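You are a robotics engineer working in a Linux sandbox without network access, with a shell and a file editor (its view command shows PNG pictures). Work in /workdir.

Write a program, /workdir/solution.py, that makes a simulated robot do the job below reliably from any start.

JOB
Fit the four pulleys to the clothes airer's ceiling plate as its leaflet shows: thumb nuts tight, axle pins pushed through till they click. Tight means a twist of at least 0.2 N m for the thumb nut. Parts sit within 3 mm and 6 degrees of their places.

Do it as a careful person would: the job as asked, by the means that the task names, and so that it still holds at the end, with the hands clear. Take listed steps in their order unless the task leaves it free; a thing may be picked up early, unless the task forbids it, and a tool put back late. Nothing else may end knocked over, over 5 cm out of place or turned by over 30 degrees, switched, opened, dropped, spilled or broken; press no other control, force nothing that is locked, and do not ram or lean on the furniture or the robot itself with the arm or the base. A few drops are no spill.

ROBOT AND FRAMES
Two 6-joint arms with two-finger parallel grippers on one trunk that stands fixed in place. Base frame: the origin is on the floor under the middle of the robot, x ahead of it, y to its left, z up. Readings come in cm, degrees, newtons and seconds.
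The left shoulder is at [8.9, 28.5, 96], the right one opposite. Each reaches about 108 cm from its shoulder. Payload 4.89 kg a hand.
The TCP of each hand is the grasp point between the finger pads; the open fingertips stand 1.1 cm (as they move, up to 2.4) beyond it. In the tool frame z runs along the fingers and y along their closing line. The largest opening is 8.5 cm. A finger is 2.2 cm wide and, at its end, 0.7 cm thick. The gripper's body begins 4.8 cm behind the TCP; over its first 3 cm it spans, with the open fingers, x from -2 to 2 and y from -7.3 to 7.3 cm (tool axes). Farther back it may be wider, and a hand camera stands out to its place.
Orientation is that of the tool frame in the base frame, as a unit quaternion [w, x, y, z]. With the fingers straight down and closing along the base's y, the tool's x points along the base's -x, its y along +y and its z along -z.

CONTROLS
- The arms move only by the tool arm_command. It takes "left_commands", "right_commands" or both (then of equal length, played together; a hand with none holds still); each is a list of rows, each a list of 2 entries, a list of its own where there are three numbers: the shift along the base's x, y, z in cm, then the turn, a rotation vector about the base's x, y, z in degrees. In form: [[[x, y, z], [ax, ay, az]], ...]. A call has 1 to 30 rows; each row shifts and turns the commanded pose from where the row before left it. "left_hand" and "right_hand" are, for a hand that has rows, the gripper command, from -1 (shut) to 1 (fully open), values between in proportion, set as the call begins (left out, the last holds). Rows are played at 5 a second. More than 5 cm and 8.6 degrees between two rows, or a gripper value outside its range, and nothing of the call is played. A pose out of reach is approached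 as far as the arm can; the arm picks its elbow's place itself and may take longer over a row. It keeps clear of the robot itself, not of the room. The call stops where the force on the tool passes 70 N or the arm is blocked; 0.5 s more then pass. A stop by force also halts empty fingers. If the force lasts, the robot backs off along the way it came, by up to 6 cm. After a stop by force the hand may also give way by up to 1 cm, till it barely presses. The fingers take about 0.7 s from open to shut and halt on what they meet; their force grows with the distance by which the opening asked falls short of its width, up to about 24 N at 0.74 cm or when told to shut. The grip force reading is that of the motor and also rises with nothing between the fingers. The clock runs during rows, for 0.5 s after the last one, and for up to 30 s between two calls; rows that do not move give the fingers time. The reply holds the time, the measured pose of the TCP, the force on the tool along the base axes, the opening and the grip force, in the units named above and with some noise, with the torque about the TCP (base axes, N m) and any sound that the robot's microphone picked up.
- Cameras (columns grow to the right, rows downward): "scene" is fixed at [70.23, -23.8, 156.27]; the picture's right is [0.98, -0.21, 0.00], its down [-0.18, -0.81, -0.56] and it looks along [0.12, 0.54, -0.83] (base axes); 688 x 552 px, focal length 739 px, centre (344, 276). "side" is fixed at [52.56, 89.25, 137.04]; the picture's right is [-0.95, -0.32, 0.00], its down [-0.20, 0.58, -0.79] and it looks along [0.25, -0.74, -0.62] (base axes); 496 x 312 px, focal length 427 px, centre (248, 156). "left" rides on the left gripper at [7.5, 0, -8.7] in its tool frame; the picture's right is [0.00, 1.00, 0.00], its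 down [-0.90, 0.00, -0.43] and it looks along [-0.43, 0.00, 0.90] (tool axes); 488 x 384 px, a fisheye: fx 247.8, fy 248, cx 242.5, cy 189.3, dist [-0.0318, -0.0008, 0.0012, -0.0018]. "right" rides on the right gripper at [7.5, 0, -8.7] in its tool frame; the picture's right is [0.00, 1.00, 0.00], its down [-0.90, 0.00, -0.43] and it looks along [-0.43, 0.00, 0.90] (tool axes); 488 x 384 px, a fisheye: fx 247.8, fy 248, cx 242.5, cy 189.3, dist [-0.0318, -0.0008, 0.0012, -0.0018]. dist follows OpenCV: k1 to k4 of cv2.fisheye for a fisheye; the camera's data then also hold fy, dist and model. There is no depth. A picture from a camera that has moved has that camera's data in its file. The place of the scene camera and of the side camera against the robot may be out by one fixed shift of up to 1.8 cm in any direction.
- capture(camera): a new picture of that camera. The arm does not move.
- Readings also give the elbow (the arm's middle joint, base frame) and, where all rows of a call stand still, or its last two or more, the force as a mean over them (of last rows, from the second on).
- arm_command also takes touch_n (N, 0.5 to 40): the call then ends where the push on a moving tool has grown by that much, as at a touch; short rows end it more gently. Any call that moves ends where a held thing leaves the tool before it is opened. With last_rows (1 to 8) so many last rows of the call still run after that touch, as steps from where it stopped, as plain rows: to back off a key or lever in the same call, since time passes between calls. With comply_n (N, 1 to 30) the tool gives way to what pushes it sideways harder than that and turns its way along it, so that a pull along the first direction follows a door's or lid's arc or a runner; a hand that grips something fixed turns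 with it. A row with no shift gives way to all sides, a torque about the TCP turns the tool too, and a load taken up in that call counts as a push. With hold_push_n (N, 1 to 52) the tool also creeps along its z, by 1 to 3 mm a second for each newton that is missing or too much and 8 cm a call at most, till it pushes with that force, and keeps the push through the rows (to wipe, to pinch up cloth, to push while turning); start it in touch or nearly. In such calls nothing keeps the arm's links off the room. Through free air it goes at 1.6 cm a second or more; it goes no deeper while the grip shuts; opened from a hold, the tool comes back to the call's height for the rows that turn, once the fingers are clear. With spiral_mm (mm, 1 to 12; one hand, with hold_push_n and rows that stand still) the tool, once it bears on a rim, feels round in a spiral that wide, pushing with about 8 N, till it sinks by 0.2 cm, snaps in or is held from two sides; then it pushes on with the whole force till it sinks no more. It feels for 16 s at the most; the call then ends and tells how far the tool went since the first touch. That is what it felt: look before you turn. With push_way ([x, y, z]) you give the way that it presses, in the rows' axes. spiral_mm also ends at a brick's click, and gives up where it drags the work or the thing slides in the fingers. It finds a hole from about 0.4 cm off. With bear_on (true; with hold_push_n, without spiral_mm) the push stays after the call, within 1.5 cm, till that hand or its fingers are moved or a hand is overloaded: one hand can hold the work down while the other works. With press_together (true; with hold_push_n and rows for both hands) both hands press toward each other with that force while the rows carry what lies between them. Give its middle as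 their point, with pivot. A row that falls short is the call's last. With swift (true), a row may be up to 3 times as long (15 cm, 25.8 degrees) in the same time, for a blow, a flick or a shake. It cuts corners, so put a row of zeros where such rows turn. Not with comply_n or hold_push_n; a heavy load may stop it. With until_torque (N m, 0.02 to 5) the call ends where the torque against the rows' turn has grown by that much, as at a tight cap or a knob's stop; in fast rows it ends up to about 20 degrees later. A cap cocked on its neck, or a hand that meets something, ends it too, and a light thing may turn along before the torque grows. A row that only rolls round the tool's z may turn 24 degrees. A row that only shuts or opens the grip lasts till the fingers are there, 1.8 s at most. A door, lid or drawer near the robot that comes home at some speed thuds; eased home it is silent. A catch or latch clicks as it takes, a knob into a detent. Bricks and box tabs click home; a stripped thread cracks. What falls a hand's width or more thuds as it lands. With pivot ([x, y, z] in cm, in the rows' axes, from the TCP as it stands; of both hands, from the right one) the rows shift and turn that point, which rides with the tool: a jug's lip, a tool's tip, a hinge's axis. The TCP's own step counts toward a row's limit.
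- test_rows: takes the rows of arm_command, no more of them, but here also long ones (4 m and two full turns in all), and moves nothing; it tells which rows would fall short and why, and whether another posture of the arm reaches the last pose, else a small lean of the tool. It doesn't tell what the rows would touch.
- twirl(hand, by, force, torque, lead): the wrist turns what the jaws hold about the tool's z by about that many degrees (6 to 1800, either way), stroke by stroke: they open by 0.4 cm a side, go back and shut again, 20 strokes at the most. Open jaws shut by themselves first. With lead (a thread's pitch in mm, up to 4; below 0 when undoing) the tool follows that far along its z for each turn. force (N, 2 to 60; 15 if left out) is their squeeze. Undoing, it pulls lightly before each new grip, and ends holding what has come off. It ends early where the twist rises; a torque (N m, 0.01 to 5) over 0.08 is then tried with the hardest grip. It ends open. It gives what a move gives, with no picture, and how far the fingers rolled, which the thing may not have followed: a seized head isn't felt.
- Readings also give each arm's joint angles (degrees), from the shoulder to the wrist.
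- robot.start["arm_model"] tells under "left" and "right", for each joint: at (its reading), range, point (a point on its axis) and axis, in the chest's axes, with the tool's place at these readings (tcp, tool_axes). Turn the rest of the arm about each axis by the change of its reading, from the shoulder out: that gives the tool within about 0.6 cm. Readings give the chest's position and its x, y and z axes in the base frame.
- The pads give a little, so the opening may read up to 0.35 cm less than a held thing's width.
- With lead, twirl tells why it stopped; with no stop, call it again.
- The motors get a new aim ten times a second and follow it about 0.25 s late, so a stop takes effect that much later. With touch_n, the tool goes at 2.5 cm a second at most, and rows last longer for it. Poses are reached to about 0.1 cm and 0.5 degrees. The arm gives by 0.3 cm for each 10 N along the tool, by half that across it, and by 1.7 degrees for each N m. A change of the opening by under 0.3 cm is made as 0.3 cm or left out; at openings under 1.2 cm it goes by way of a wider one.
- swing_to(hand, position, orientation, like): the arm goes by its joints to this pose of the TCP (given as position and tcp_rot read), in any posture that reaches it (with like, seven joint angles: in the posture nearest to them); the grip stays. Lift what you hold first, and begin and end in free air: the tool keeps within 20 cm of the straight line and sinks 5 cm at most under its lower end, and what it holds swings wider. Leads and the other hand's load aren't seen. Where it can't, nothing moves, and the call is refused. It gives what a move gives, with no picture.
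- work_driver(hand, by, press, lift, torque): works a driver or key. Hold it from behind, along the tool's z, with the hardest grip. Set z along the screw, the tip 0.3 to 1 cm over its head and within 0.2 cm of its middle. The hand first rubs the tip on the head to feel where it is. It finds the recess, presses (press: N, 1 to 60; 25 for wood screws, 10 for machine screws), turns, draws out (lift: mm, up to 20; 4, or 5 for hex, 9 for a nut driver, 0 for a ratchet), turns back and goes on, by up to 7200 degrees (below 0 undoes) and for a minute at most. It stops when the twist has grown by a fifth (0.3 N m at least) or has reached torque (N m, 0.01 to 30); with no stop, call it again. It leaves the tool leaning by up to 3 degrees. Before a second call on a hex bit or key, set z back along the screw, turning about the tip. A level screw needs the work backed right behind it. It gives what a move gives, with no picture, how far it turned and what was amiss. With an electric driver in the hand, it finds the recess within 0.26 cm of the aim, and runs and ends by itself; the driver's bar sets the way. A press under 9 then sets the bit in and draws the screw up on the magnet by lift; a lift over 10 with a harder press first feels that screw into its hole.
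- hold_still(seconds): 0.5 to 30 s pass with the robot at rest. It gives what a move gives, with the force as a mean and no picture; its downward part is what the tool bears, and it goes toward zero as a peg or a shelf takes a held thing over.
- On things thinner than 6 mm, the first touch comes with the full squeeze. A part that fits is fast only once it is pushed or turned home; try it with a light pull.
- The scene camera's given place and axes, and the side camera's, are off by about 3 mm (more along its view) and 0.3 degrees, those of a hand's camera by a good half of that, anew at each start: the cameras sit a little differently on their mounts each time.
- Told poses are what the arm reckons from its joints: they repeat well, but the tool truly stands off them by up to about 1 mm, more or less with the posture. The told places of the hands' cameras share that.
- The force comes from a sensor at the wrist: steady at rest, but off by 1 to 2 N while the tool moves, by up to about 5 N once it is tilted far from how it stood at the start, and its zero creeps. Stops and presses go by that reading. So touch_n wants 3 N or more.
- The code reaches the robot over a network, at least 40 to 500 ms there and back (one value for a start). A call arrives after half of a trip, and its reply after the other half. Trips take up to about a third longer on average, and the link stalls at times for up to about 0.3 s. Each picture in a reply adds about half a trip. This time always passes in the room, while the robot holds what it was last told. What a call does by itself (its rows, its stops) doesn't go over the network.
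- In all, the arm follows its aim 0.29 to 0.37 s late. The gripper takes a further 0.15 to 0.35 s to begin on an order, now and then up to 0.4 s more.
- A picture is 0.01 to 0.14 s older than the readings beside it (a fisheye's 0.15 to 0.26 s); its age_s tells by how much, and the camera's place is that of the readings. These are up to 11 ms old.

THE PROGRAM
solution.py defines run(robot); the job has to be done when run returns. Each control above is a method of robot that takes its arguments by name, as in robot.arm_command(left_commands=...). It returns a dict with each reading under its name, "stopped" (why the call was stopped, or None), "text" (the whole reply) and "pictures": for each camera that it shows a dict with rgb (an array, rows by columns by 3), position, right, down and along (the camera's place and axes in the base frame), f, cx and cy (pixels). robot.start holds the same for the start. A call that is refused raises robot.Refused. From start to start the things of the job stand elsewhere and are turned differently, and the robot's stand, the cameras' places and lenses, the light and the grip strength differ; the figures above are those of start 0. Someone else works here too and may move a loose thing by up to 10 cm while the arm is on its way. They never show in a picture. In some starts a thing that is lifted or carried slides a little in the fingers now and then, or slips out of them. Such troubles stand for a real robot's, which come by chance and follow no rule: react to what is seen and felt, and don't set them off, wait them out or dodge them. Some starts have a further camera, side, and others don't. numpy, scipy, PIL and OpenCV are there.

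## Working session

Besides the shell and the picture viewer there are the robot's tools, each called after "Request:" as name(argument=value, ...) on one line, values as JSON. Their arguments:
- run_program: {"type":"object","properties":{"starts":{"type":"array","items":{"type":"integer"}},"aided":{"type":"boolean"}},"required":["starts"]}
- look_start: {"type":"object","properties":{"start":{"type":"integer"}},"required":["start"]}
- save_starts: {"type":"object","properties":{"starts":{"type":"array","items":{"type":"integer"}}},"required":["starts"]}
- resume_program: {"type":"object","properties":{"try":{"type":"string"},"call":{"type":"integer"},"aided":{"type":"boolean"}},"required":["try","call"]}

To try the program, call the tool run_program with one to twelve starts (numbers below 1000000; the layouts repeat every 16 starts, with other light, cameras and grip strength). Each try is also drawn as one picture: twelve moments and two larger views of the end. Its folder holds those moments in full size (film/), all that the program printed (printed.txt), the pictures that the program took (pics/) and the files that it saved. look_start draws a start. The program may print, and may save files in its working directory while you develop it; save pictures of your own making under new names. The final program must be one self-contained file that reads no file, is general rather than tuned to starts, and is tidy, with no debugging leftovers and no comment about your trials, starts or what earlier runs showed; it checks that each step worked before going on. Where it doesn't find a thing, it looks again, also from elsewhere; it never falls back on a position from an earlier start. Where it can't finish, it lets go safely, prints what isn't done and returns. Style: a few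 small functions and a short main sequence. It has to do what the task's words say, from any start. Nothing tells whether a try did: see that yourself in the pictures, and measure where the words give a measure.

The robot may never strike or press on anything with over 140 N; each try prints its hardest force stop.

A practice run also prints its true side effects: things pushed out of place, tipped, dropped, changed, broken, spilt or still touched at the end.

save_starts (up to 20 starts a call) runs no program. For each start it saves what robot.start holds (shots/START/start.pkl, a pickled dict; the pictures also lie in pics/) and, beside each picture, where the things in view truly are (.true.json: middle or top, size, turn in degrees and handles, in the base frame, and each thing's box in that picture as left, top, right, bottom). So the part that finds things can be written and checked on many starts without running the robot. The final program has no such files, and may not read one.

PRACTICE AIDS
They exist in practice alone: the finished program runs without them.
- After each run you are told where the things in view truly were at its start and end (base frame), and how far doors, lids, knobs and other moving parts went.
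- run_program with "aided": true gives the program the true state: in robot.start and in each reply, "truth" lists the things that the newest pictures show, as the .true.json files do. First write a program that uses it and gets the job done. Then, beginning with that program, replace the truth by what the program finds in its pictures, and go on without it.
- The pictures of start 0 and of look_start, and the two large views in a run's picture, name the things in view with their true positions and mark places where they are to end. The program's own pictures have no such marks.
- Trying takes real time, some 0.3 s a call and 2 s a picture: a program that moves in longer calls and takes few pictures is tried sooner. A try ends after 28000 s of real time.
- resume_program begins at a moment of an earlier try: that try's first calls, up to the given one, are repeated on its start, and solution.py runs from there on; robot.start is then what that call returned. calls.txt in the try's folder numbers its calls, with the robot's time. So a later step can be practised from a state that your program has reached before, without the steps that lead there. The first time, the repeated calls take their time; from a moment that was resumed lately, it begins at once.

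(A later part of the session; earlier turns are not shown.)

```bash
cd /workdir; ls runs; grep -c look runs/*start97/printed.txt; cut -c1-200 runs/*start97/printed.txt | head -50
```

```text
002_start0
003_start0
004_start0
005_start0
006_start0
007_start0
008_start0
009_start0
010_start0
011_start0
012_start0
013_start0
014_start0
015_start0
016_start100
016_start101
016_start102
016_start103
016_start104
016_start97
016_start98
016_start99
27
go 2.3 l [72. 36. 96.] 0 [0. 0. 0.] err [-0.09 -0.06 -0.05] [ 0.   0.  -0.1] F [-0.7  0.1  0. ] w 8.5 0.0 [ -6.4  25.5   0.   85.7 111.2  90.   -6.5]
look 1 survey
go 5.0 l [88. 30. 92.] 0 [  0. -15.   0.] err [-0.08 -0.01 -0.04] [-0.2  0.2 -0. ] F [-0.3  0.2  1.1] w 8.5 0.1 [ -1.1  43.4   0.   67.6 125.8  89.5  -1.1]
look 2 survey
go 7.9 l [88. 10. 92.] -15 [ -6. -24.   0.] err [-0.07 -0.02  0.03] [-0.1 -0.  -0.1] F [0.4 0.2 1.8] w 8.5 0.1 [ 12.3  47.5   0.   65.1 137.6  88.8  -2.4]
look 3 survey
go 10.8 l [76. 14. 95.] 0 [ 0. -5.  0.] err [-0.09  0.    0.  ] [ 0.1 -0.3  0. ] F [-0.3  0.1  0.3] w 8.5 0.1 [ 12.   35.8   0.   72.5 113.4  91.1  11.9]
look 4 survey
go 13.5 l [83.69 17.83 84.4 ] -5 [0. 0. 0.] err [-0.04  0.01  0.01] [-0.1 -0.1 -0. ] F [-0.5  0.2  0.2] w 8.5 0.1 [  7.8  51.8   0.   58.6 110.5  89.9   2.7]
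look 5 calib
go 17.2 l [81.   10.03 79.4 ] 65 [0. 0. 0.] err [-0.12 -0.01 -0.02] [-0.1 -0.1  0.3] F [-0.5  0.2  0.4] w 8.5 0.1 [ 13.6  55.1   0.   60.3 115.4  89.9  78.9]
look 6 calib
go 21.3 l [81.7 18.  79.4] -5 [  0. -22.   0.] err [-0.08 -0.05 -0.02] [ 0.1 -0.   0.1] F [ 0.4 -0.3  1.6] w 8.5 0.0 [  9.   47.6   0.   85.1 154.4  93.4   3.4]
look 7 calib
go 25.4 l [82.4  25.97 79.4 ] -75 [0. 0. 0.] err [-0.17 -0.18 -0.08] [-0.2 -0.   0.2] F [-0.6 -0.6  0.2] w 8.5 0.0 [  2.1  50.5   0.   69.4 119.9  89.9 -72.7]
look 8 calib
go 27.3 l [82.4  25.97 82.4 ] -75 [0. 0. 0.] err [-0.15 -0.06 -0.05] [-0.2 -0.   0.2] F [-1.2  0.  -0.3] w 8.5 0.0 [  2.   48.4   0.   68.5 116.9  89.9 -72.8]
go 29.6 l [88.67 40.62 82.65] -35 [0. 0. 0.] err [-0.07 -0.1  -0.09] [-0.2  0.1 -0.2] F [-0.2 -0.2  0. ] w 7.06 0.0 [ -8.4  54.9   0.   55.4 110.2  89.8 -43.6]
look 9 yoke
go 32.5 l [90.52 26.1  82.65] 0 [0. 0. 0.] err [-0.18 -0.06 -0.05] [ 0.   0.  -0.1] F [-0.9  0.2  0.1] w 7.06 0.1 [  1.7  60.4   0.   44.7 105.   90.    1.6]
look 10 yoke
go 34.8 l [90.38 19.01 82.65] -12 [0. 0. 0.] err [-0.15 -0.12 -0.03] [0.  0.  0.1] F [-0.5  0.5 -0.3] w 7.06 0.0 [  6.5  63.4   0.   38.7 102.1  90.   -5.4]
look 11 yoke
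go 38.0 l [90.13 10.59 82.65] -2 [0. 0. 0.] err [-0.09  0.   -0.03] [-0.1  0.   0.1] F [-0.5 -0.1  0.4] w 7.06 0.0 [11.9 69.2  0.  27.  96.3 89.9  9.9]
look 12 yoke
go 41.7 l [90.13 10.59 78.85] -2 [0. 0. 0.] err [-0.06 -0.06 -0.04] [-0.1  0.   0.1] F [-0.8 -0.2  0.4] w 4.45 0.0 [ 11.9  70.9   0.   29.2 100.1  89.9  10. ]
look 13 yoke low
go 44.6 l [90.13 10.59 75.65] -2 [0. 0. 0.] err [-0.12 -0.07 -0.06] [-0.1  0.   0.1] F [-0.6  0.   0.4] w 4.45 0.1 [ 11.9  72.5   0.   30.7 103.2  89.9  10. ]
go 47.1 l [90.13 10.59 75.65] -2 [0. 0. 0.] err [-0.12 -0.07 -0.04] [-0.1 -0.1  0.1] F [-1.5  0.2  2.2] w 3.0 44.1 [ 11.9  72.5   0.   30.8 103.4  89.9  10. ]
go 48.8 l [90.13 10.59 80.65] -2 [0. 0. 0.] err [-0.14 -0.06 -0.03] [-0.1  0.   0.1] F [-0.7  0.5 -1.3] w 3.0 43.6 [11.9 69.9  0.  28.6 98.5 89.9 10. ]
look 14 yoke held
go 51.3 l [79.77 21.78 81.05] -5 [0. 0. 0.] err [-0.09 -0.01 -0.08] [ 0.1 -0.2  0.3] F [-0.2 -0.2  0.1] w 3.0 43.6 [  5.3  47.3   0.   72.8 120.3  90.1   0.6]
go 52.8 l [79.77 21.78 78.25] -5 [0. 0. 0.] err [-0.13 -0.04 -0.07] [ 0.1 -0.2  0.3] F [-0.6  0.  -0.2] w 3.0 43.9 [  5.3  49.3   0.   73.6 123.2  90.1   0.6]
look 15 yoke hover
go 54.7 l [79.77 21.78 81.05] -5 [0. 0. 0.] err [-0.13 -0.02 -0.1 ] [ 0.1 -0.2  0.3] F [-0.6  0.1 -0.9] w 3.0 43.8 [  5.3  47.3   0.   72.9 120.3  90.1   0.6]
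go 56.6 l [90.13 10.59 80.65] -2 [0. 0. 0.] err [-0.14 -0.04 -0.06] [-0.1  0.1 -0.3] F [-0.4  0.2 -1.5] w 3.0 44.2 [11.9 69.9  0.  28.6 98.5 89.9  9.6]
go 59.6 l [90.13 10.59 75.75] -2 [0. 0. 0.] err [-0.12 -0.04 -0.09] [-0.2  0.   0.2] F [-0.5 -0.2 -0.7] w 3.0 43.8 [ 11.9  72.4   0.   30.8 103.3  89.8  10.1]
go 61.7 l [90.13 10.59 75.75] -2 [0. 0. 0.] err [-0.12 -0.04 -0.08] [-0.2  0.   0.2] F [ 0.  -0.2  0.5] w 4.45 0.1 [ 11.9  72.4   0.   30.8 103.3  89.8  10.1]
go 63.2 l [90.13 10.59 82.65] -2 [0. 0. 0.] err [-0.11 -0.09 -0.09] [-0.2  0.   0.2] F [-0.6  0.3 -0.5] w 4.45 0.1 [11.9 69.3  0.  27.  96.4 89.8 10.1]
go 65.1 l [92.81  4.17 82.57] -10 [ -2. -10.   0.] err [-0.12 -0.08 -0.13] [ 0.1 -0.1 -0.1] F [-0.6  0.5  0.8] w 6.04 0.0 [ 15.8  73.    0.   22.7 105.7  91.1   5.6]
look 16 nut
go 68.0 l [70.8  0.4 82.6] -10 [0. 0. 0.] err [-0.11 -0.03 -0.1 ] [-0.  -0.2 -0.1] F [-0.3  0.4  0.4] w 6.04 0.2 [ 22.8  46.9   0.   71.  118.2  90.1  12.6]
look 17 nut
go 70.7 l [70.8  0.4 76.6] -10 [0. 0. 0.] err [-0.1  -0.08 -0.05] [-0.  -0.2 -0.1] F [-0.3 -0.3  0.6] w 4.25 0.1 [ 22.8  51.3   0.   72.6 124.1  90.   12.6]
go 72.6 l [70.8  0.4 74.6] -10 [0. 0. 0.] err [-0.12 -0.06 -0.05] [-0.  -0.1 -0.1] F [-0.5  0.3  0.2] w 4.25 0.1 [ 22.8  52.9   0.   72.9 125.9  90.   12.6]
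go 75.1 l [70.8  0.4 74.6] -10 [0. 0. 0.] err [-0.11 -0.06 -0.05] [-0.  -0.2 -0.1] F [-0.3  0.4  0.4] w 2.57 43.7 [ 22.8  52.9   0.   72.9 125.9  90.1  12.6]
go 76.6 l [70.8  0.4 81.6] -10 [0. 0. 0.] err [-0.13 -0.06 -0.11] [-0.  -0.1 -0.1] F [-0.5  0.3 -1.1] w 2.57 43.5 [ 22.8  47.6   0.   71.3 119.1  90.   12.6]
go 78.6 l [83.73 14.21 81.  ] -5 [0. 0. 0.] err [-0.1  -0.03 -0.09] [-0.  -0.1  0.1] F [-0.4 -0.5 -0.6] w 2.57 44.1 [ 10.4  55.6   0.   56.7 112.4  90.    5.5]
go 80.1 l [83.73 14.21 77.  ] -5 [0. 0. 0.] err [-0.13 -0.08 -0.09] [-0.  -0.2  0.1] F [-0.7 -0.1  0.8] w 2.57 43.3 [ 10.4  58.2   0.   58.  116.3  90.    5.5]
look 18 nut hover
```

```bash
cd /workdir; ls; ls dev runs; cat dev/base.py dev/arm1.py dev/g1.py
```

```text
dev
pics
runs
shots
solution.py
start0
v
dev:
arm0.py
arm1.py
base.py
cal1.npy
cal1.py
cal2.py
cal3.py
cal4.py
cam.py
crop.py
e1.py
e10.py
e2.py
e3.py
e4.py
e5.py
e6.py
e7.py
e8.py
e9.py
g1.py
mc.py
mont.py
reach.py
reach2.py

runs:
002_start0
003_start0
004_start0
005_start0
006_start0
007_start0
008_start0
009_start0
010_start0
011_start0
012_start0
013_start0
014_start0
015_start0
016_start100
016_start101
016_start102
016_start103
016_start104
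016_start97
016_start98
016_start99
import numpy as np, cv2
from scipy.spatial.transform import Rotation as Rot
DOWN = np.diag([-1.0, 1.0, -1.0])
def rv(v): return Rot.from_rotvec(np.radians(np.asarray(v,float))).as_matrix()
def rz(a): return rv([0,0,a])
def ry(a): return rv([0,a,0])
def rx(a): return rv([a,0,0])
def logr(R): return np.degrees(Rot.from_matrix(R).as_rotvec())
def quat(q): return Rot.from_quat([q[1],q[2],q[3],q[0]]).as_matrix()
class Kin:
    def __init__(s,start,hand):
        m=start['arm_model'][hand]; k=[0,1,3,4,5,6]
        s.k=k
        s.at=np.array(m['at'])[k]; s.rng=np.array(m['range'])[k]
        C=np.array(start['chest axes']).T; c=np.array(start['chest position'])
        s.pt=np.array(m['point'])[k]@C.T+c; s.ax=np.array(m['axis'])[k]@C.T; s.ax/=np.linalg.norm(s.ax,axis=1)[:,None]
        s.p0=C@m['tcp']+c; s.R0=C@np.array(m['tool_axes']).T
    def fk(s,q):
        R=np.eye(3);t=np.zeros(3);P=[];A=[]
        for i in range(6):
            p=R@s.pt[i]+t;a=R@s.ax[i];P.append(p);A.append(a)
            Q=cv2.Rodrigues(a*np.radians(q[i]-s.at[i]))[0]
            R=Q@R;t=Q@(t-p)+p
        return R@s.p0+t,R@s.R0,np.array(P),np.array(A)
    def ik(s,p,R,q=None):
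        q=np.array(s.at if q is None else q,float)
        for it in range(60):
            pp,RR,P,A=s.fk(q)
            e=np.r_[p-pp,20*cv2.Rodrigues(R@RR.T)[0].ravel()]
            if np.linalg.norm(e)<0.01: return q
            J=np.vstack([np.cross(A,pp-P).T,20*A.T])
            d=np.degrees(np.linalg.solve(J.T@J+0.3*np.eye(6),J.T@e))
            q+=d*min(1,20/np.abs(d).max()); q[2]=max(q[2],2)
        return None
np.set_printoptions(suppress=True,linewidth=200)
UP=np.array([0,0,1.])
STILL=[[0,0,0],[0,0,0]]
def attitude(yaw,lean): return rv(lean)@rz(yaw)@DOWN
class Arm:
    def __init__(s,robot,hand):
        s.robot,s.hand,s.reply=robot,hand,robot.start
        s.kin=Kin(robot.start,hand); s.sync()
    def read(s,k): return np.array(s.reply[f'{s.hand}_{k}'])
    def pose(s): return s.read('position'),quat(s.read('tcp_rot'))
    def sync(s):
        s.p,R=s.pose(); ax=np.cross(-UP,R[:,2]); n=np.linalg.norm(ax)
        s.lean=ax/max(n,1e-9)*np.degrees(np.arctan2(n,-R[2,2]))
        M=rv(-s.lean)@R@DOWN; yaw=np.degrees(np.arctan2(M[1,0],M[0,0])); j=s.read('joint angles')
        s.yaw=yaw+360*round((j[6]-j[0]-yaw)/360)
    def send(s,rows,grip=None,**kw):
        a={f'{s.hand}_commands':rows}
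        if grip is not None: a[f'{s.hand}_hand']=float(np.clip(grip/4.25-1,-1,1))
        s.reply=s.robot.arm_command(**a,**kw)
    def go(s,p=None,yaw=None,lean=None,grip=None,step=4.5,still=0,**kw):
        p=s.p if p is None else np.array(p,float); yaw=s.yaw if yaw is None else yaw; lean=s.lean if lean is None else np.array(lean,float)
        n=int(max(1,np.ceil(np.linalg.norm(p-s.p)/step),np.ceil((abs(yaw-s.yaw)+np.linalg.norm(lean-s.lean))/8.4)))
        Rs=[attitude(s.yaw+(yaw-s.yaw)*t,s.lean+(lean-s.lean)*t) for t in np.linspace(0,1,n+1)]
        rows=[[list((p-s.p)/n),list(logr(b@a.T))] for a,b in zip(Rs,Rs[1:])]+[STILL]*still
        for i in range(0,len(rows),30):
            s.send(rows[i:i+30],grip,**kw)
            if s.reply['stopped']: s.sync(); print('STOP',s.reply['stopped']); return True
        s.p,s.yaw,s.lean=p,yaw,lean
        q,R=s.pose(); print('go',s.reply['time'],s.hand[0],p.round(2),round(yaw),lean.round(),'err',(q-p).round(2),logr(R@Rs[-1].T).round(1),'F',s.read('ft_force'),'w',s.read('width'),s.read('grasp_force'),s.read('joint angles'))
        return False
    def look(s,tag):
        r=s.robot.capture(camera=s.hand); LOG.append((tag,r.get('truth'),s.reply)); print('look',len(LOG),tag); return r
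    def reaches(s,p,yaw,lean):
        q=s.kin.ik(np.array(p,float),attitude(yaw,lean)); return q is not None and q[2]>18
LOG=[]
import pickle
def things(r):
    T=r['truth']; return T['things'] if isinstance(T,dict) else T
def pitch(yaw,a): return rz(yaw)@[0,-a,0]
def lean_for(A,p,yaw,zs=(0,7)):
    for a in range(0,45,5):
        if all(A.reaches(p+z*UP,yaw,pitch(yaw,a)) for z in zs): return pitch(yaw,a)
def run(robot):
    L=Arm(robot,'left');T=[]
    def add(r):
        for t in things(r):
            if not any(u['name']==t['name'] and np.linalg.norm(np.array(u['centre'])-t['centre'])<1 for u in T): T.append(t)
    add(robot.start)
    L.go([72,36,96],0,[0,0,0],grip=8.5,still=1);add(L.look('survey'))
    L.go([88,30,92],0,[0,-15,0],still=1);add(L.look('survey'))
    L.go([88,10,92],-15,pitch(-15,25),still=1);add(L.look('survey'))
    L.go([76,14,95],0,[0,-5,0],still=1);add(L.look('survey'))
    get=lambda n:[t for t in T if n in t['name']]
    pl=get('plate')[0];P=np.array(pl['centre']);P[2]=72.4;py=(pl['yaw']+90+90)%180-90;PR=rz(py)
    for d,yaw,lean in (([2,0,12],0,[0,0,0]),([0,-8,7],70,[0,0,0]),([0,0,7],0,pitch(0,22)),([0,8,7],-70,[0,0,0])):
        L.go(P+PR@d,py+yaw,lean,still=1);L.look('calib')
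    L.go(L.p+3*UP)
    ys=get('yoke')
    for i,t in enumerate(ys):
        yaw=(t['yaw']+180)%180-90;C=np.array(t['centre'])+rz(yaw)@[-2.475,0,0];C[2]=73.4
        lean=lean_for(L,C+2.3*UP,yaw)
        if lean is None: print('no reach',t);continue
        z=attitude(yaw,lean)[:,2]
        L.go(C-2.25*z+7*UP,yaw,lean,grip=7,still=1);L.look('yoke')
        if i==len(ys)-1:
            G=C-2.25*z
            L.go(G+3.2*UP,grip=4.4,still=1);L.look('yoke low');L.go(G,step=1.5,touch_n=5);L.go(grip=0,still=3);L.go(G+5*UP,still=1);L.look('yoke held')
            S=P+PR@[-2.25,3.6,1.4]-2.25*(rz(py-yaw)@z)
            L.go(S+5*UP,py,rz(py-yaw)@lean);L.go(S+2.2*UP,still=1);L.look('yoke hover');L.go(S+5*UP)
            L.go(G+5*UP,yaw,lean);L.go(G+.1*UP,step=1.5,touch_n=5);L.go(grip=4.4,still=2);L.go(G+7*UP)
    held=False
    for t in get('nut'):
        C=np.array(t['centre']);yaw=-10;lean=lean_for(L,C+2*UP,yaw)
        if lean is None: print('no reach',t);continue
        z=attitude(yaw,lean)[:,2];G=C-.4*UP-2.3*z
        L.go(G+8*UP,yaw,lean,grip=6,still=1);L.look('nut')
        if not held and not lean.any():
            held=True
            L.go(G+2*UP,grip=4.2);L.go(G,step=1.5,touch_n=5);L.go(grip=0,still=3);L.go(G+7*UP)
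            S=P+PR@[2.35,-3.6,4.6]
            L.go(S+4*UP,py);L.go(S,still=1);L.look('nut hover');L.go(S+4*UP)
            L.go(G+7*UP,yaw);L.go(G+.1*UP,step=1.5,touch_n=5);L.go(grip=4.2,still=2);L.go(G+8*UP)
    for i,t in enumerate(get('pin')[:2]):
        yaw=(t['yaw']+180)%180-90;G=np.array(t['centre'])+rz(yaw)@[-1.6,0,1.9]
        L.go(G+7*UP,yaw,[0,0,0],grip=6,still=1);L.look('pin')
        if i:
            L.go(G+2*UP,grip=2,still=1);L.look('pin low');L.go(G,step=1.,touch_n=5);L.go(grip=0,still=3);L.go(G+4*UP,still=1);L.look('pin held')
            L.go(G+.05*UP,step=1.,touch_n=5);L.go(grip=2,still=2);L.go(G+9*UP)
    for i,t in enumerate(get('wheel')[1:3]):
        yaw=(t['yaw']+180)%180-90;G=np.array(t['centre'])+1.6*UP
        L.go(G+8*UP,yaw,[0,0,0],grip=7,still=1);L.look('wheel')
        if i:
            L.go(G+3*UP,grip=4.8);L.go(G,step=1.5,touch_n=5);L.go(grip=0,still=3);L.go(G+5*UP,still=1);L.look('wheel held')
            L.go(G+.05*UP,step=1.,touch_n=5);L.go(grip=4.8,still=2);L.go(G+9*UP)
    pickle.dump((T,[(a,b,{k:v for k,v in c.items() if k not in('pictures','truth')}) for a,b,c in LOG]),open('log.pkl','wb'))
```

```bash
cd /workdir; cat dev/cam.py dev/cal1.py dev/mont.py dev/mc.py dev/crop.py; ls runs/016_start97 runs/016_start97/pics
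```

```text
import numpy as np, cv2, json, glob, pickle
from scipy.ndimage import map_coordinates
from scipy.optimize import least_squares
from base import *
def loadpic(f):
    d=json.load(open(f[:-4]+'.json')); d['rgb']=cv2.imread(f)[:,:,::-1].copy(); d['name']=f; return d
class Cam:
    def __init__(s,pic,fix=np.zeros(6)):
        s.pic=pic; A=np.array([pic['right'],pic['down'],pic['along']]).T
        u,_,v=np.linalg.svd(A); A=u@v
        s.c=np.array(pic['position'])+A@fix[:3]; s.A=A@rv(fix[3:6])
        s.f=np.array([pic['f'],pic.get('fy',pic['f'])]); s.o=np.array([pic['cx'],pic['cy']],float); s.k=pic.get('dist')
        if len(fix)>6: s.f=s.f*(1+fix[6]); 
        if len(fix)>7: s.o=s.o+fix[7:9]
    def px(s,P):
        q=(np.asarray(P)-s.c)@s.A
        if s.k is None: return q[...,:2]/q[...,2:]*s.f+s.o
        r=np.hypot(q[...,0],q[...,1])+1e-9; t=np.arctan2(r,q[...,2]); k=s.k; t2=t*t
        td=t*(1+t2*(k[0]+t2*(k[1]+t2*(k[2]+t2*k[3]))))
        return q[...,:2]*(td/r)[...,None]*s.f+s.o
    def ray(s,uv):
        m=(np.asarray(uv,float)-s.o)/s.f
        if s.k is None: d=np.concatenate([m,np.ones(m.shape[:-1]+(1,))],-1)
        else:
            td=np.linalg.norm(m,axis=-1)+1e-9; t=td.copy(); k=s.k
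            for _ in range(8): t2=t*t; t=td/(1+t2*(k[0]+t2*(k[1]+t2*(k[2]+t2*k[3]))))
            d=np.concatenate([m*(np.sin(t)/td)[...,None],np.cos(t)[...,None]],-1)
        d=d@s.A.T; return d/np.linalg.norm(d,axis=-1,keepdims=True)
    def on(s,uv,z):
        d=s.ray(uv); return s.c+d*((z-s.c[2])/d[...,2])[...,None]
def seg(a,b,n,inward):
    t=(np.arange(n)+.5)[:,None]/n; a=np.array(a,float);b=np.array(b,float)
    return np.hstack([a+(b-a)*t,np.tile((b-a)/np.linalg.norm(b-a),(n,1)),np.tile(inward,(n,1))])
def rect(x0,x1,y0,y1,z,nx,ny):
    return np.vstack([seg([x0,y0,z],[x1,y0,z],nx,[0,1,0]),seg([x0,y1,z],[x1,y1,z],nx,[0,-1,0]),seg([x0,y0,z],[x0,y1,z],ny,[1,0,0]),seg([x1,y0,z],[x1,y1,z],ny,[-1,0,0])])
def circ(x,y,z,r,n,sg=1):
    a=np.arange(n)*2*np.pi/n; u=np.c_[np.cos(a),np.sin(a),0*a]
    return np.hstack([[x,y,z]+r*u,np.c_[-u[:,1],u[:,0],0*a],sg*u])
def place(E,p,R): return np.hstack([E[:,:3]@R.T+p,E[:,3:6]@R.T,E[:,6:9]@R.T])
def search(cam,g,E,w,thr=4):
    u=cam.px(E[:,:3]); t=cam.px(E[:,:3]+.01*E[:,3:6])-u; i=cam.px(E[:,:3]+.01*E[:,6:9])-u
    n=np.c_[-t[:,1],t[:,0]]; n/=np.linalg.norm(n,axis=1)[:,None]; n*=np.sign((n*i).sum(1))[:,None]
    s=np.arange(-w-1,w+1.01,.25); Q=u[:,None]+s[None,:,None]*n[:,None]
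    v=map_coordinates(g,[Q[...,1],Q[...,0]],order=3,prefilter=True,mode='nearest'); d=v[:,4:]-v[:,:-4]; s=s[2:-2]
    k=d[:,1:-1].argmax(1)+1; r=np.arange(len(u)); a,b,c=d[r,k-1],d[r,k],d[r,k+1]
    off=s[k]+.25*np.clip(.5*(a-c)/np.minimum(a-2*b+c,-1e-6),-.5,.5)
    ok=(b>thr)&(np.abs(off)<w)&(np.linalg.norm(u-cam.o,axis=1)<235)&(u[:,1]>4)&(u[:,1]<g.shape[0]-4)
    return u+off[:,None]*n,n,ok,b
def gray(pic): return pic['rgb'].astype(float).mean(2)
def show(cam,E,box=None,k=4,gam=.6):
    im=cam.pic['rgb'][:,:,::-1]; u=cam.px(E[:,:3])
    if box is None: c=u.mean(0).astype(int); box=(max(c[0]-65,0),max(c[1]-65,0),max(c[0]-65,0)+130,max(c[1]-65,0)+130)
    o=np.zeros((box[3]-box[1],box[2]-box[0],3),np.uint8); cr=im[box[1]:box[3],box[0]:box[2]]; o[:cr.shape[0],:cr.shape[1]]=(255*(cr/255.)**gam)
    o=cv2.resize(o,None,fx=k,fy=k,interpolation=cv2.INTER_CUBIC)
    for p in (u-box[:2]+.5)*k-.5: cv2.circle(o,(int(p[0]*16),int(p[1]*16)),14,(0,0,255),-1,cv2.LINE_AA,4)
    return o
def grid(ims,c):
    ims=list(ims)
    while len(ims)%c: ims.append(0*ims[0])
    return np.vstack([np.hstack(ims[i:i+c]) for i in range(0,len(ims),c)])
from cam import *
P='../runs/002_start0/pics/'
pics=[loadpic(P+f'{i:03d}_left.png') for i in (2,10,27,29,32,35,37,40,42,45,47,52,60,65,70)]
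G=[gray(p) for p in pics]
def model(x):
    W,L,hy,hr,hx=x[10:15]
    E=np.vstack([rect(-W/2,W/2,-L/2,L/2,0,18,50),circ(hx,hy,0,hr,12),circ(hx,-hy,0,hr,12)])
    return place(E,x[6:9],rz(x[9]))
x=np.r_[np.zeros(6),78.5,26.3,72.3,4,9,31,13.8,.4,0]
for w in (7,4,2,1.5,1.5):
    obs=[]
    for p,g in zip(pics,G):
        c=Cam(p,x[:6]); E=model(x); u,n,ok,b=search(c,g,E,w,15); ok&=(u[:,1]<218)|(np.abs(u[:,0]-242)<70)&(u[:,1]<320); obs.append((u,n,ok))
    def res(x):
        E=model(x); return [((Cam(p,x[:6]).px(E[:,:3])-u)*n).sum(1)[ok] for p,(u,n,ok) in zip(pics,obs)]
    r=least_squares(lambda x:np.concatenate(res(x)),x,loss='soft_l1',f_scale=.3); x=r.x
    print(x.round(3),np.median(np.abs(r.fun)))
for p,r in zip(pics,res(x)): print(p['name'][-12:],len(r),r.mean().round(2),r.std().round(2))
np.save('cal1.npy',x)
# per-view plate pose
for p,g in zip(pics,G):
    c=Cam(p,x[:6]); y=x.copy()
    u,n,ok,b=search(c,g,model(x),2,15); ok&=(u[:,1]<218)|(np.abs(u[:,0]-242)<70)&(u[:,1]<320)
    def f(d):
        y[6:10]=x[6:10]+d; return ((c.px(model(y)[:,:3])-u)*n).sum(1)[ok]
    r=least_squares(f,np.zeros(4),loss='soft_l1',f_scale=.3); print(p['name'][-12:],r.x.round(3),r.fun.std().round(2))
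import sys,cv2,numpy as np
# mont.py out cols scale files...
o,c,k=sys.argv[1],int(sys.argv[2]),float(sys.argv[3]); ims=[]
for f in sys.argv[4:]:
    im=cv2.imread(f); im=cv2.resize(im,(int(488*k),int(384*k)),interpolation=cv2.INTER_CUBIC if k>1 else cv2.INTER_AREA)
    cv2.putText(im,f.split('/')[-1][:-4],(5,18),0,0.55,(0,255,255),1); ims.append(im)
while len(ims)%c: ims.append(0*ims[0])
cv2.imwrite(o,np.vstack([np.hstack(ims[i:i+c]) for i in range(0,len(ims),c)]))
import sys,cv2,numpy as np
# mc.py out cols scale x0 y0 x1 y1 gamma files...
o,c,k=sys.argv[1],int(sys.argv[2]),float(sys.argv[3]); x0,y0,x1,y1=map(int,sys.argv[4:8]); g=float(sys.argv[8]); ims=[]
for f in sys.argv[9:]:
    im=cv2.imread(f)[y0:y1,x0:x1]; im=(255*(im/255.)**g).astype(np.uint8); im=cv2.resize(im,None,fx=k,fy=k,interpolation=cv2.INTER_CUBIC)
    cv2.putText(im,f.split('/')[-1][:-4],(5,18),0,0.55,(0,255,255),1); ims.append(im)
while len(ims)%c: ims.append(0*ims[0])
cv2.imwrite(o,np.vstack([np.hstack(ims[i:i+c]) for i in range(0,len(ims),c)]))
import sys,cv2
f,x0,y0,x1,y1,k,o=sys.argv[1:8]
im=cv2.imread(f)[int(y0):int(y1),int(x0):int(x1)]
cv2.imwrite(o,cv2.resize(im,None,fx=float(k),fy=float(k),interpolation=cv2.INTER_CUBIC))
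runs/016_start97:
calls.txt
film
film.png
log.pkl
pics
printed.txt
solution.py

runs/016_start97/pics:
000_left.json
000_left.png
000_right.json
000_right.png
000_scene.json
000_scene.png
000_side.json
000_side.png
002_left.json
002_left.png
004_left.json
004_left.png
007_left.json
007_left.png
010_left.json
010_left.png
012_left.json
012_left.png
015_left.json
015_left.png
017_left.json
017_left.png
020_left.json
020_left.png
023_left.json
023_left.png
026_left.json
026_left.png
028_left.json
028_left.png
031_left.json
031_left.png
033_left.json
033_left.png
038_left.json
038_left.png
042_left.json
042_left.png
051_left.json
051_left.png
054_left.json
054_left.png
063_left.json
063_left.png
072_left.json
072_left.png
074_left.json
074_left.png
077_left.json
077_left.png
079_left.json
079_left.png
081_left.json
081_left.png
086_left.json
086_left.png
092_left.json
092_left.png
095_left.json
095_left.png
101_left.json
101_left.png
```

```bash
cd /workdir; python dev/mont.py v/a.png 4 1 runs/016_start97/pics/{002,004,007,010}_left.png runs/016_start101/pics/00[1-9]_left.png runs/016_start101/pics/010_left.png; ls runs/016_start101/pics/*.png | head -12
```

```text
runs/016_start101/pics/000_left.png
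runs/016_start101/pics/000_right.png
runs/016_start101/pics/000_scene.png
runs/016_start101/pics/000_side.png
runs/016_start101/pics/002_left.png
runs/016_start101/pics/004_left.png
runs/016_start101/pics/007_left.png
runs/016_start101/pics/010_left.png
runs/016_start101/pics/012_left.png
runs/016_start101/pics/015_left.png
runs/016_start101/pics/017_left.png
runs/016_start101/pics/020_left.png
```

View /workdir/v/a.png

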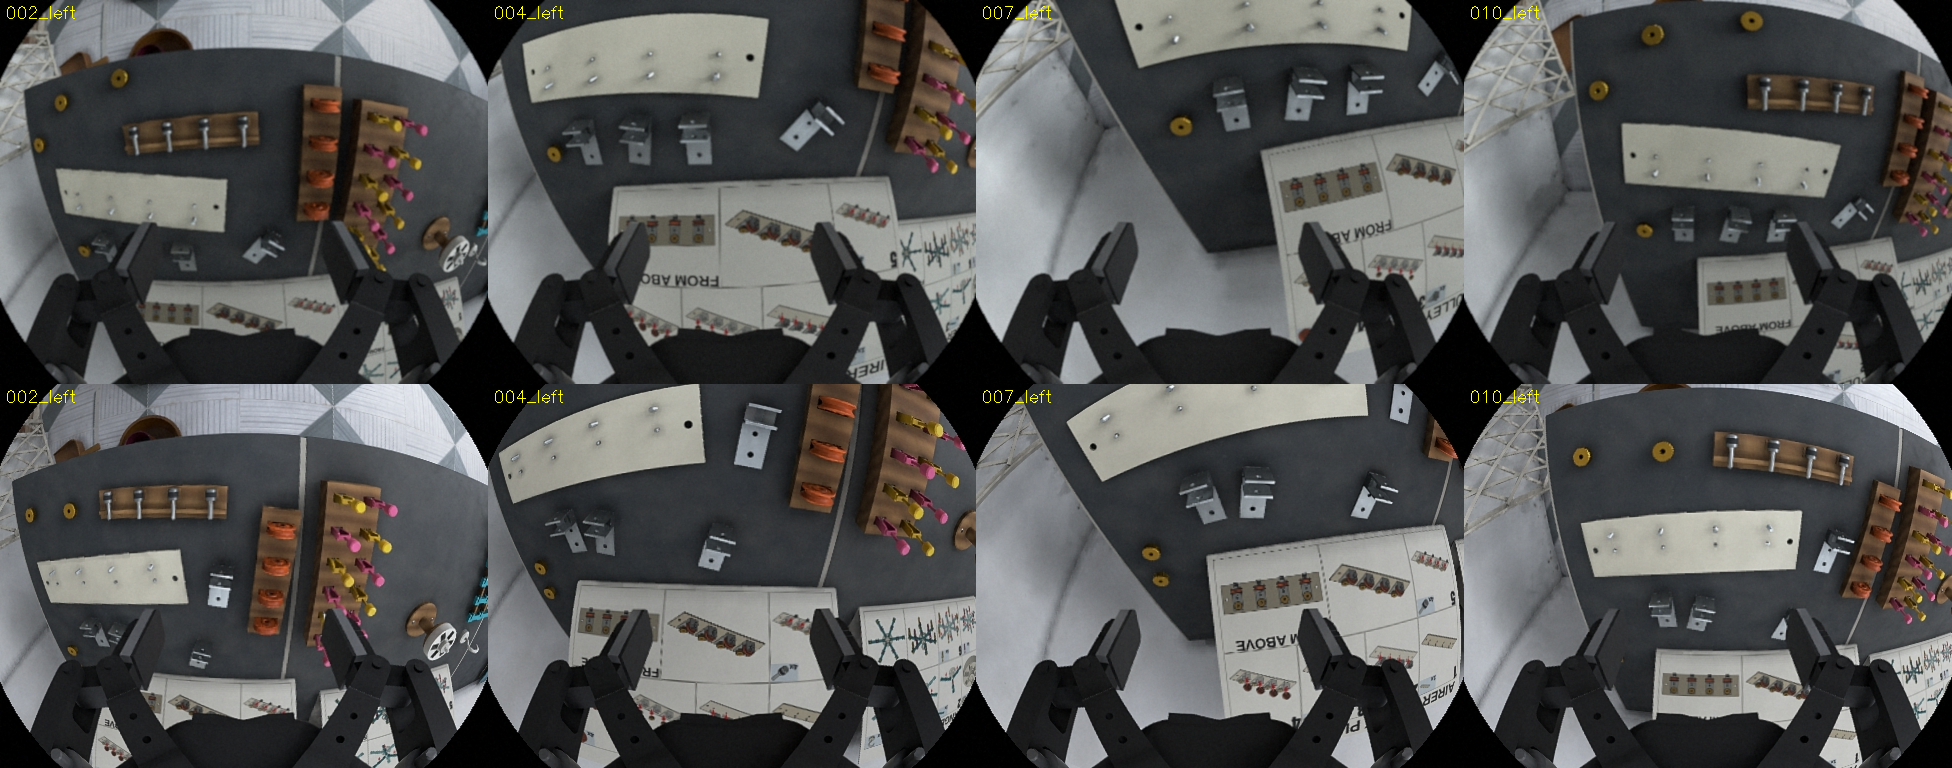

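```bash
cd /workdir; f=($(ls runs/016_start97/pics/*_left.png)); python dev/mont.py v/a.png 4 1 ${f[@]:5:12};  python dev/mont.py v/b.png 4 1 ${f[@]:17:12}
```

```text
(no output)
```

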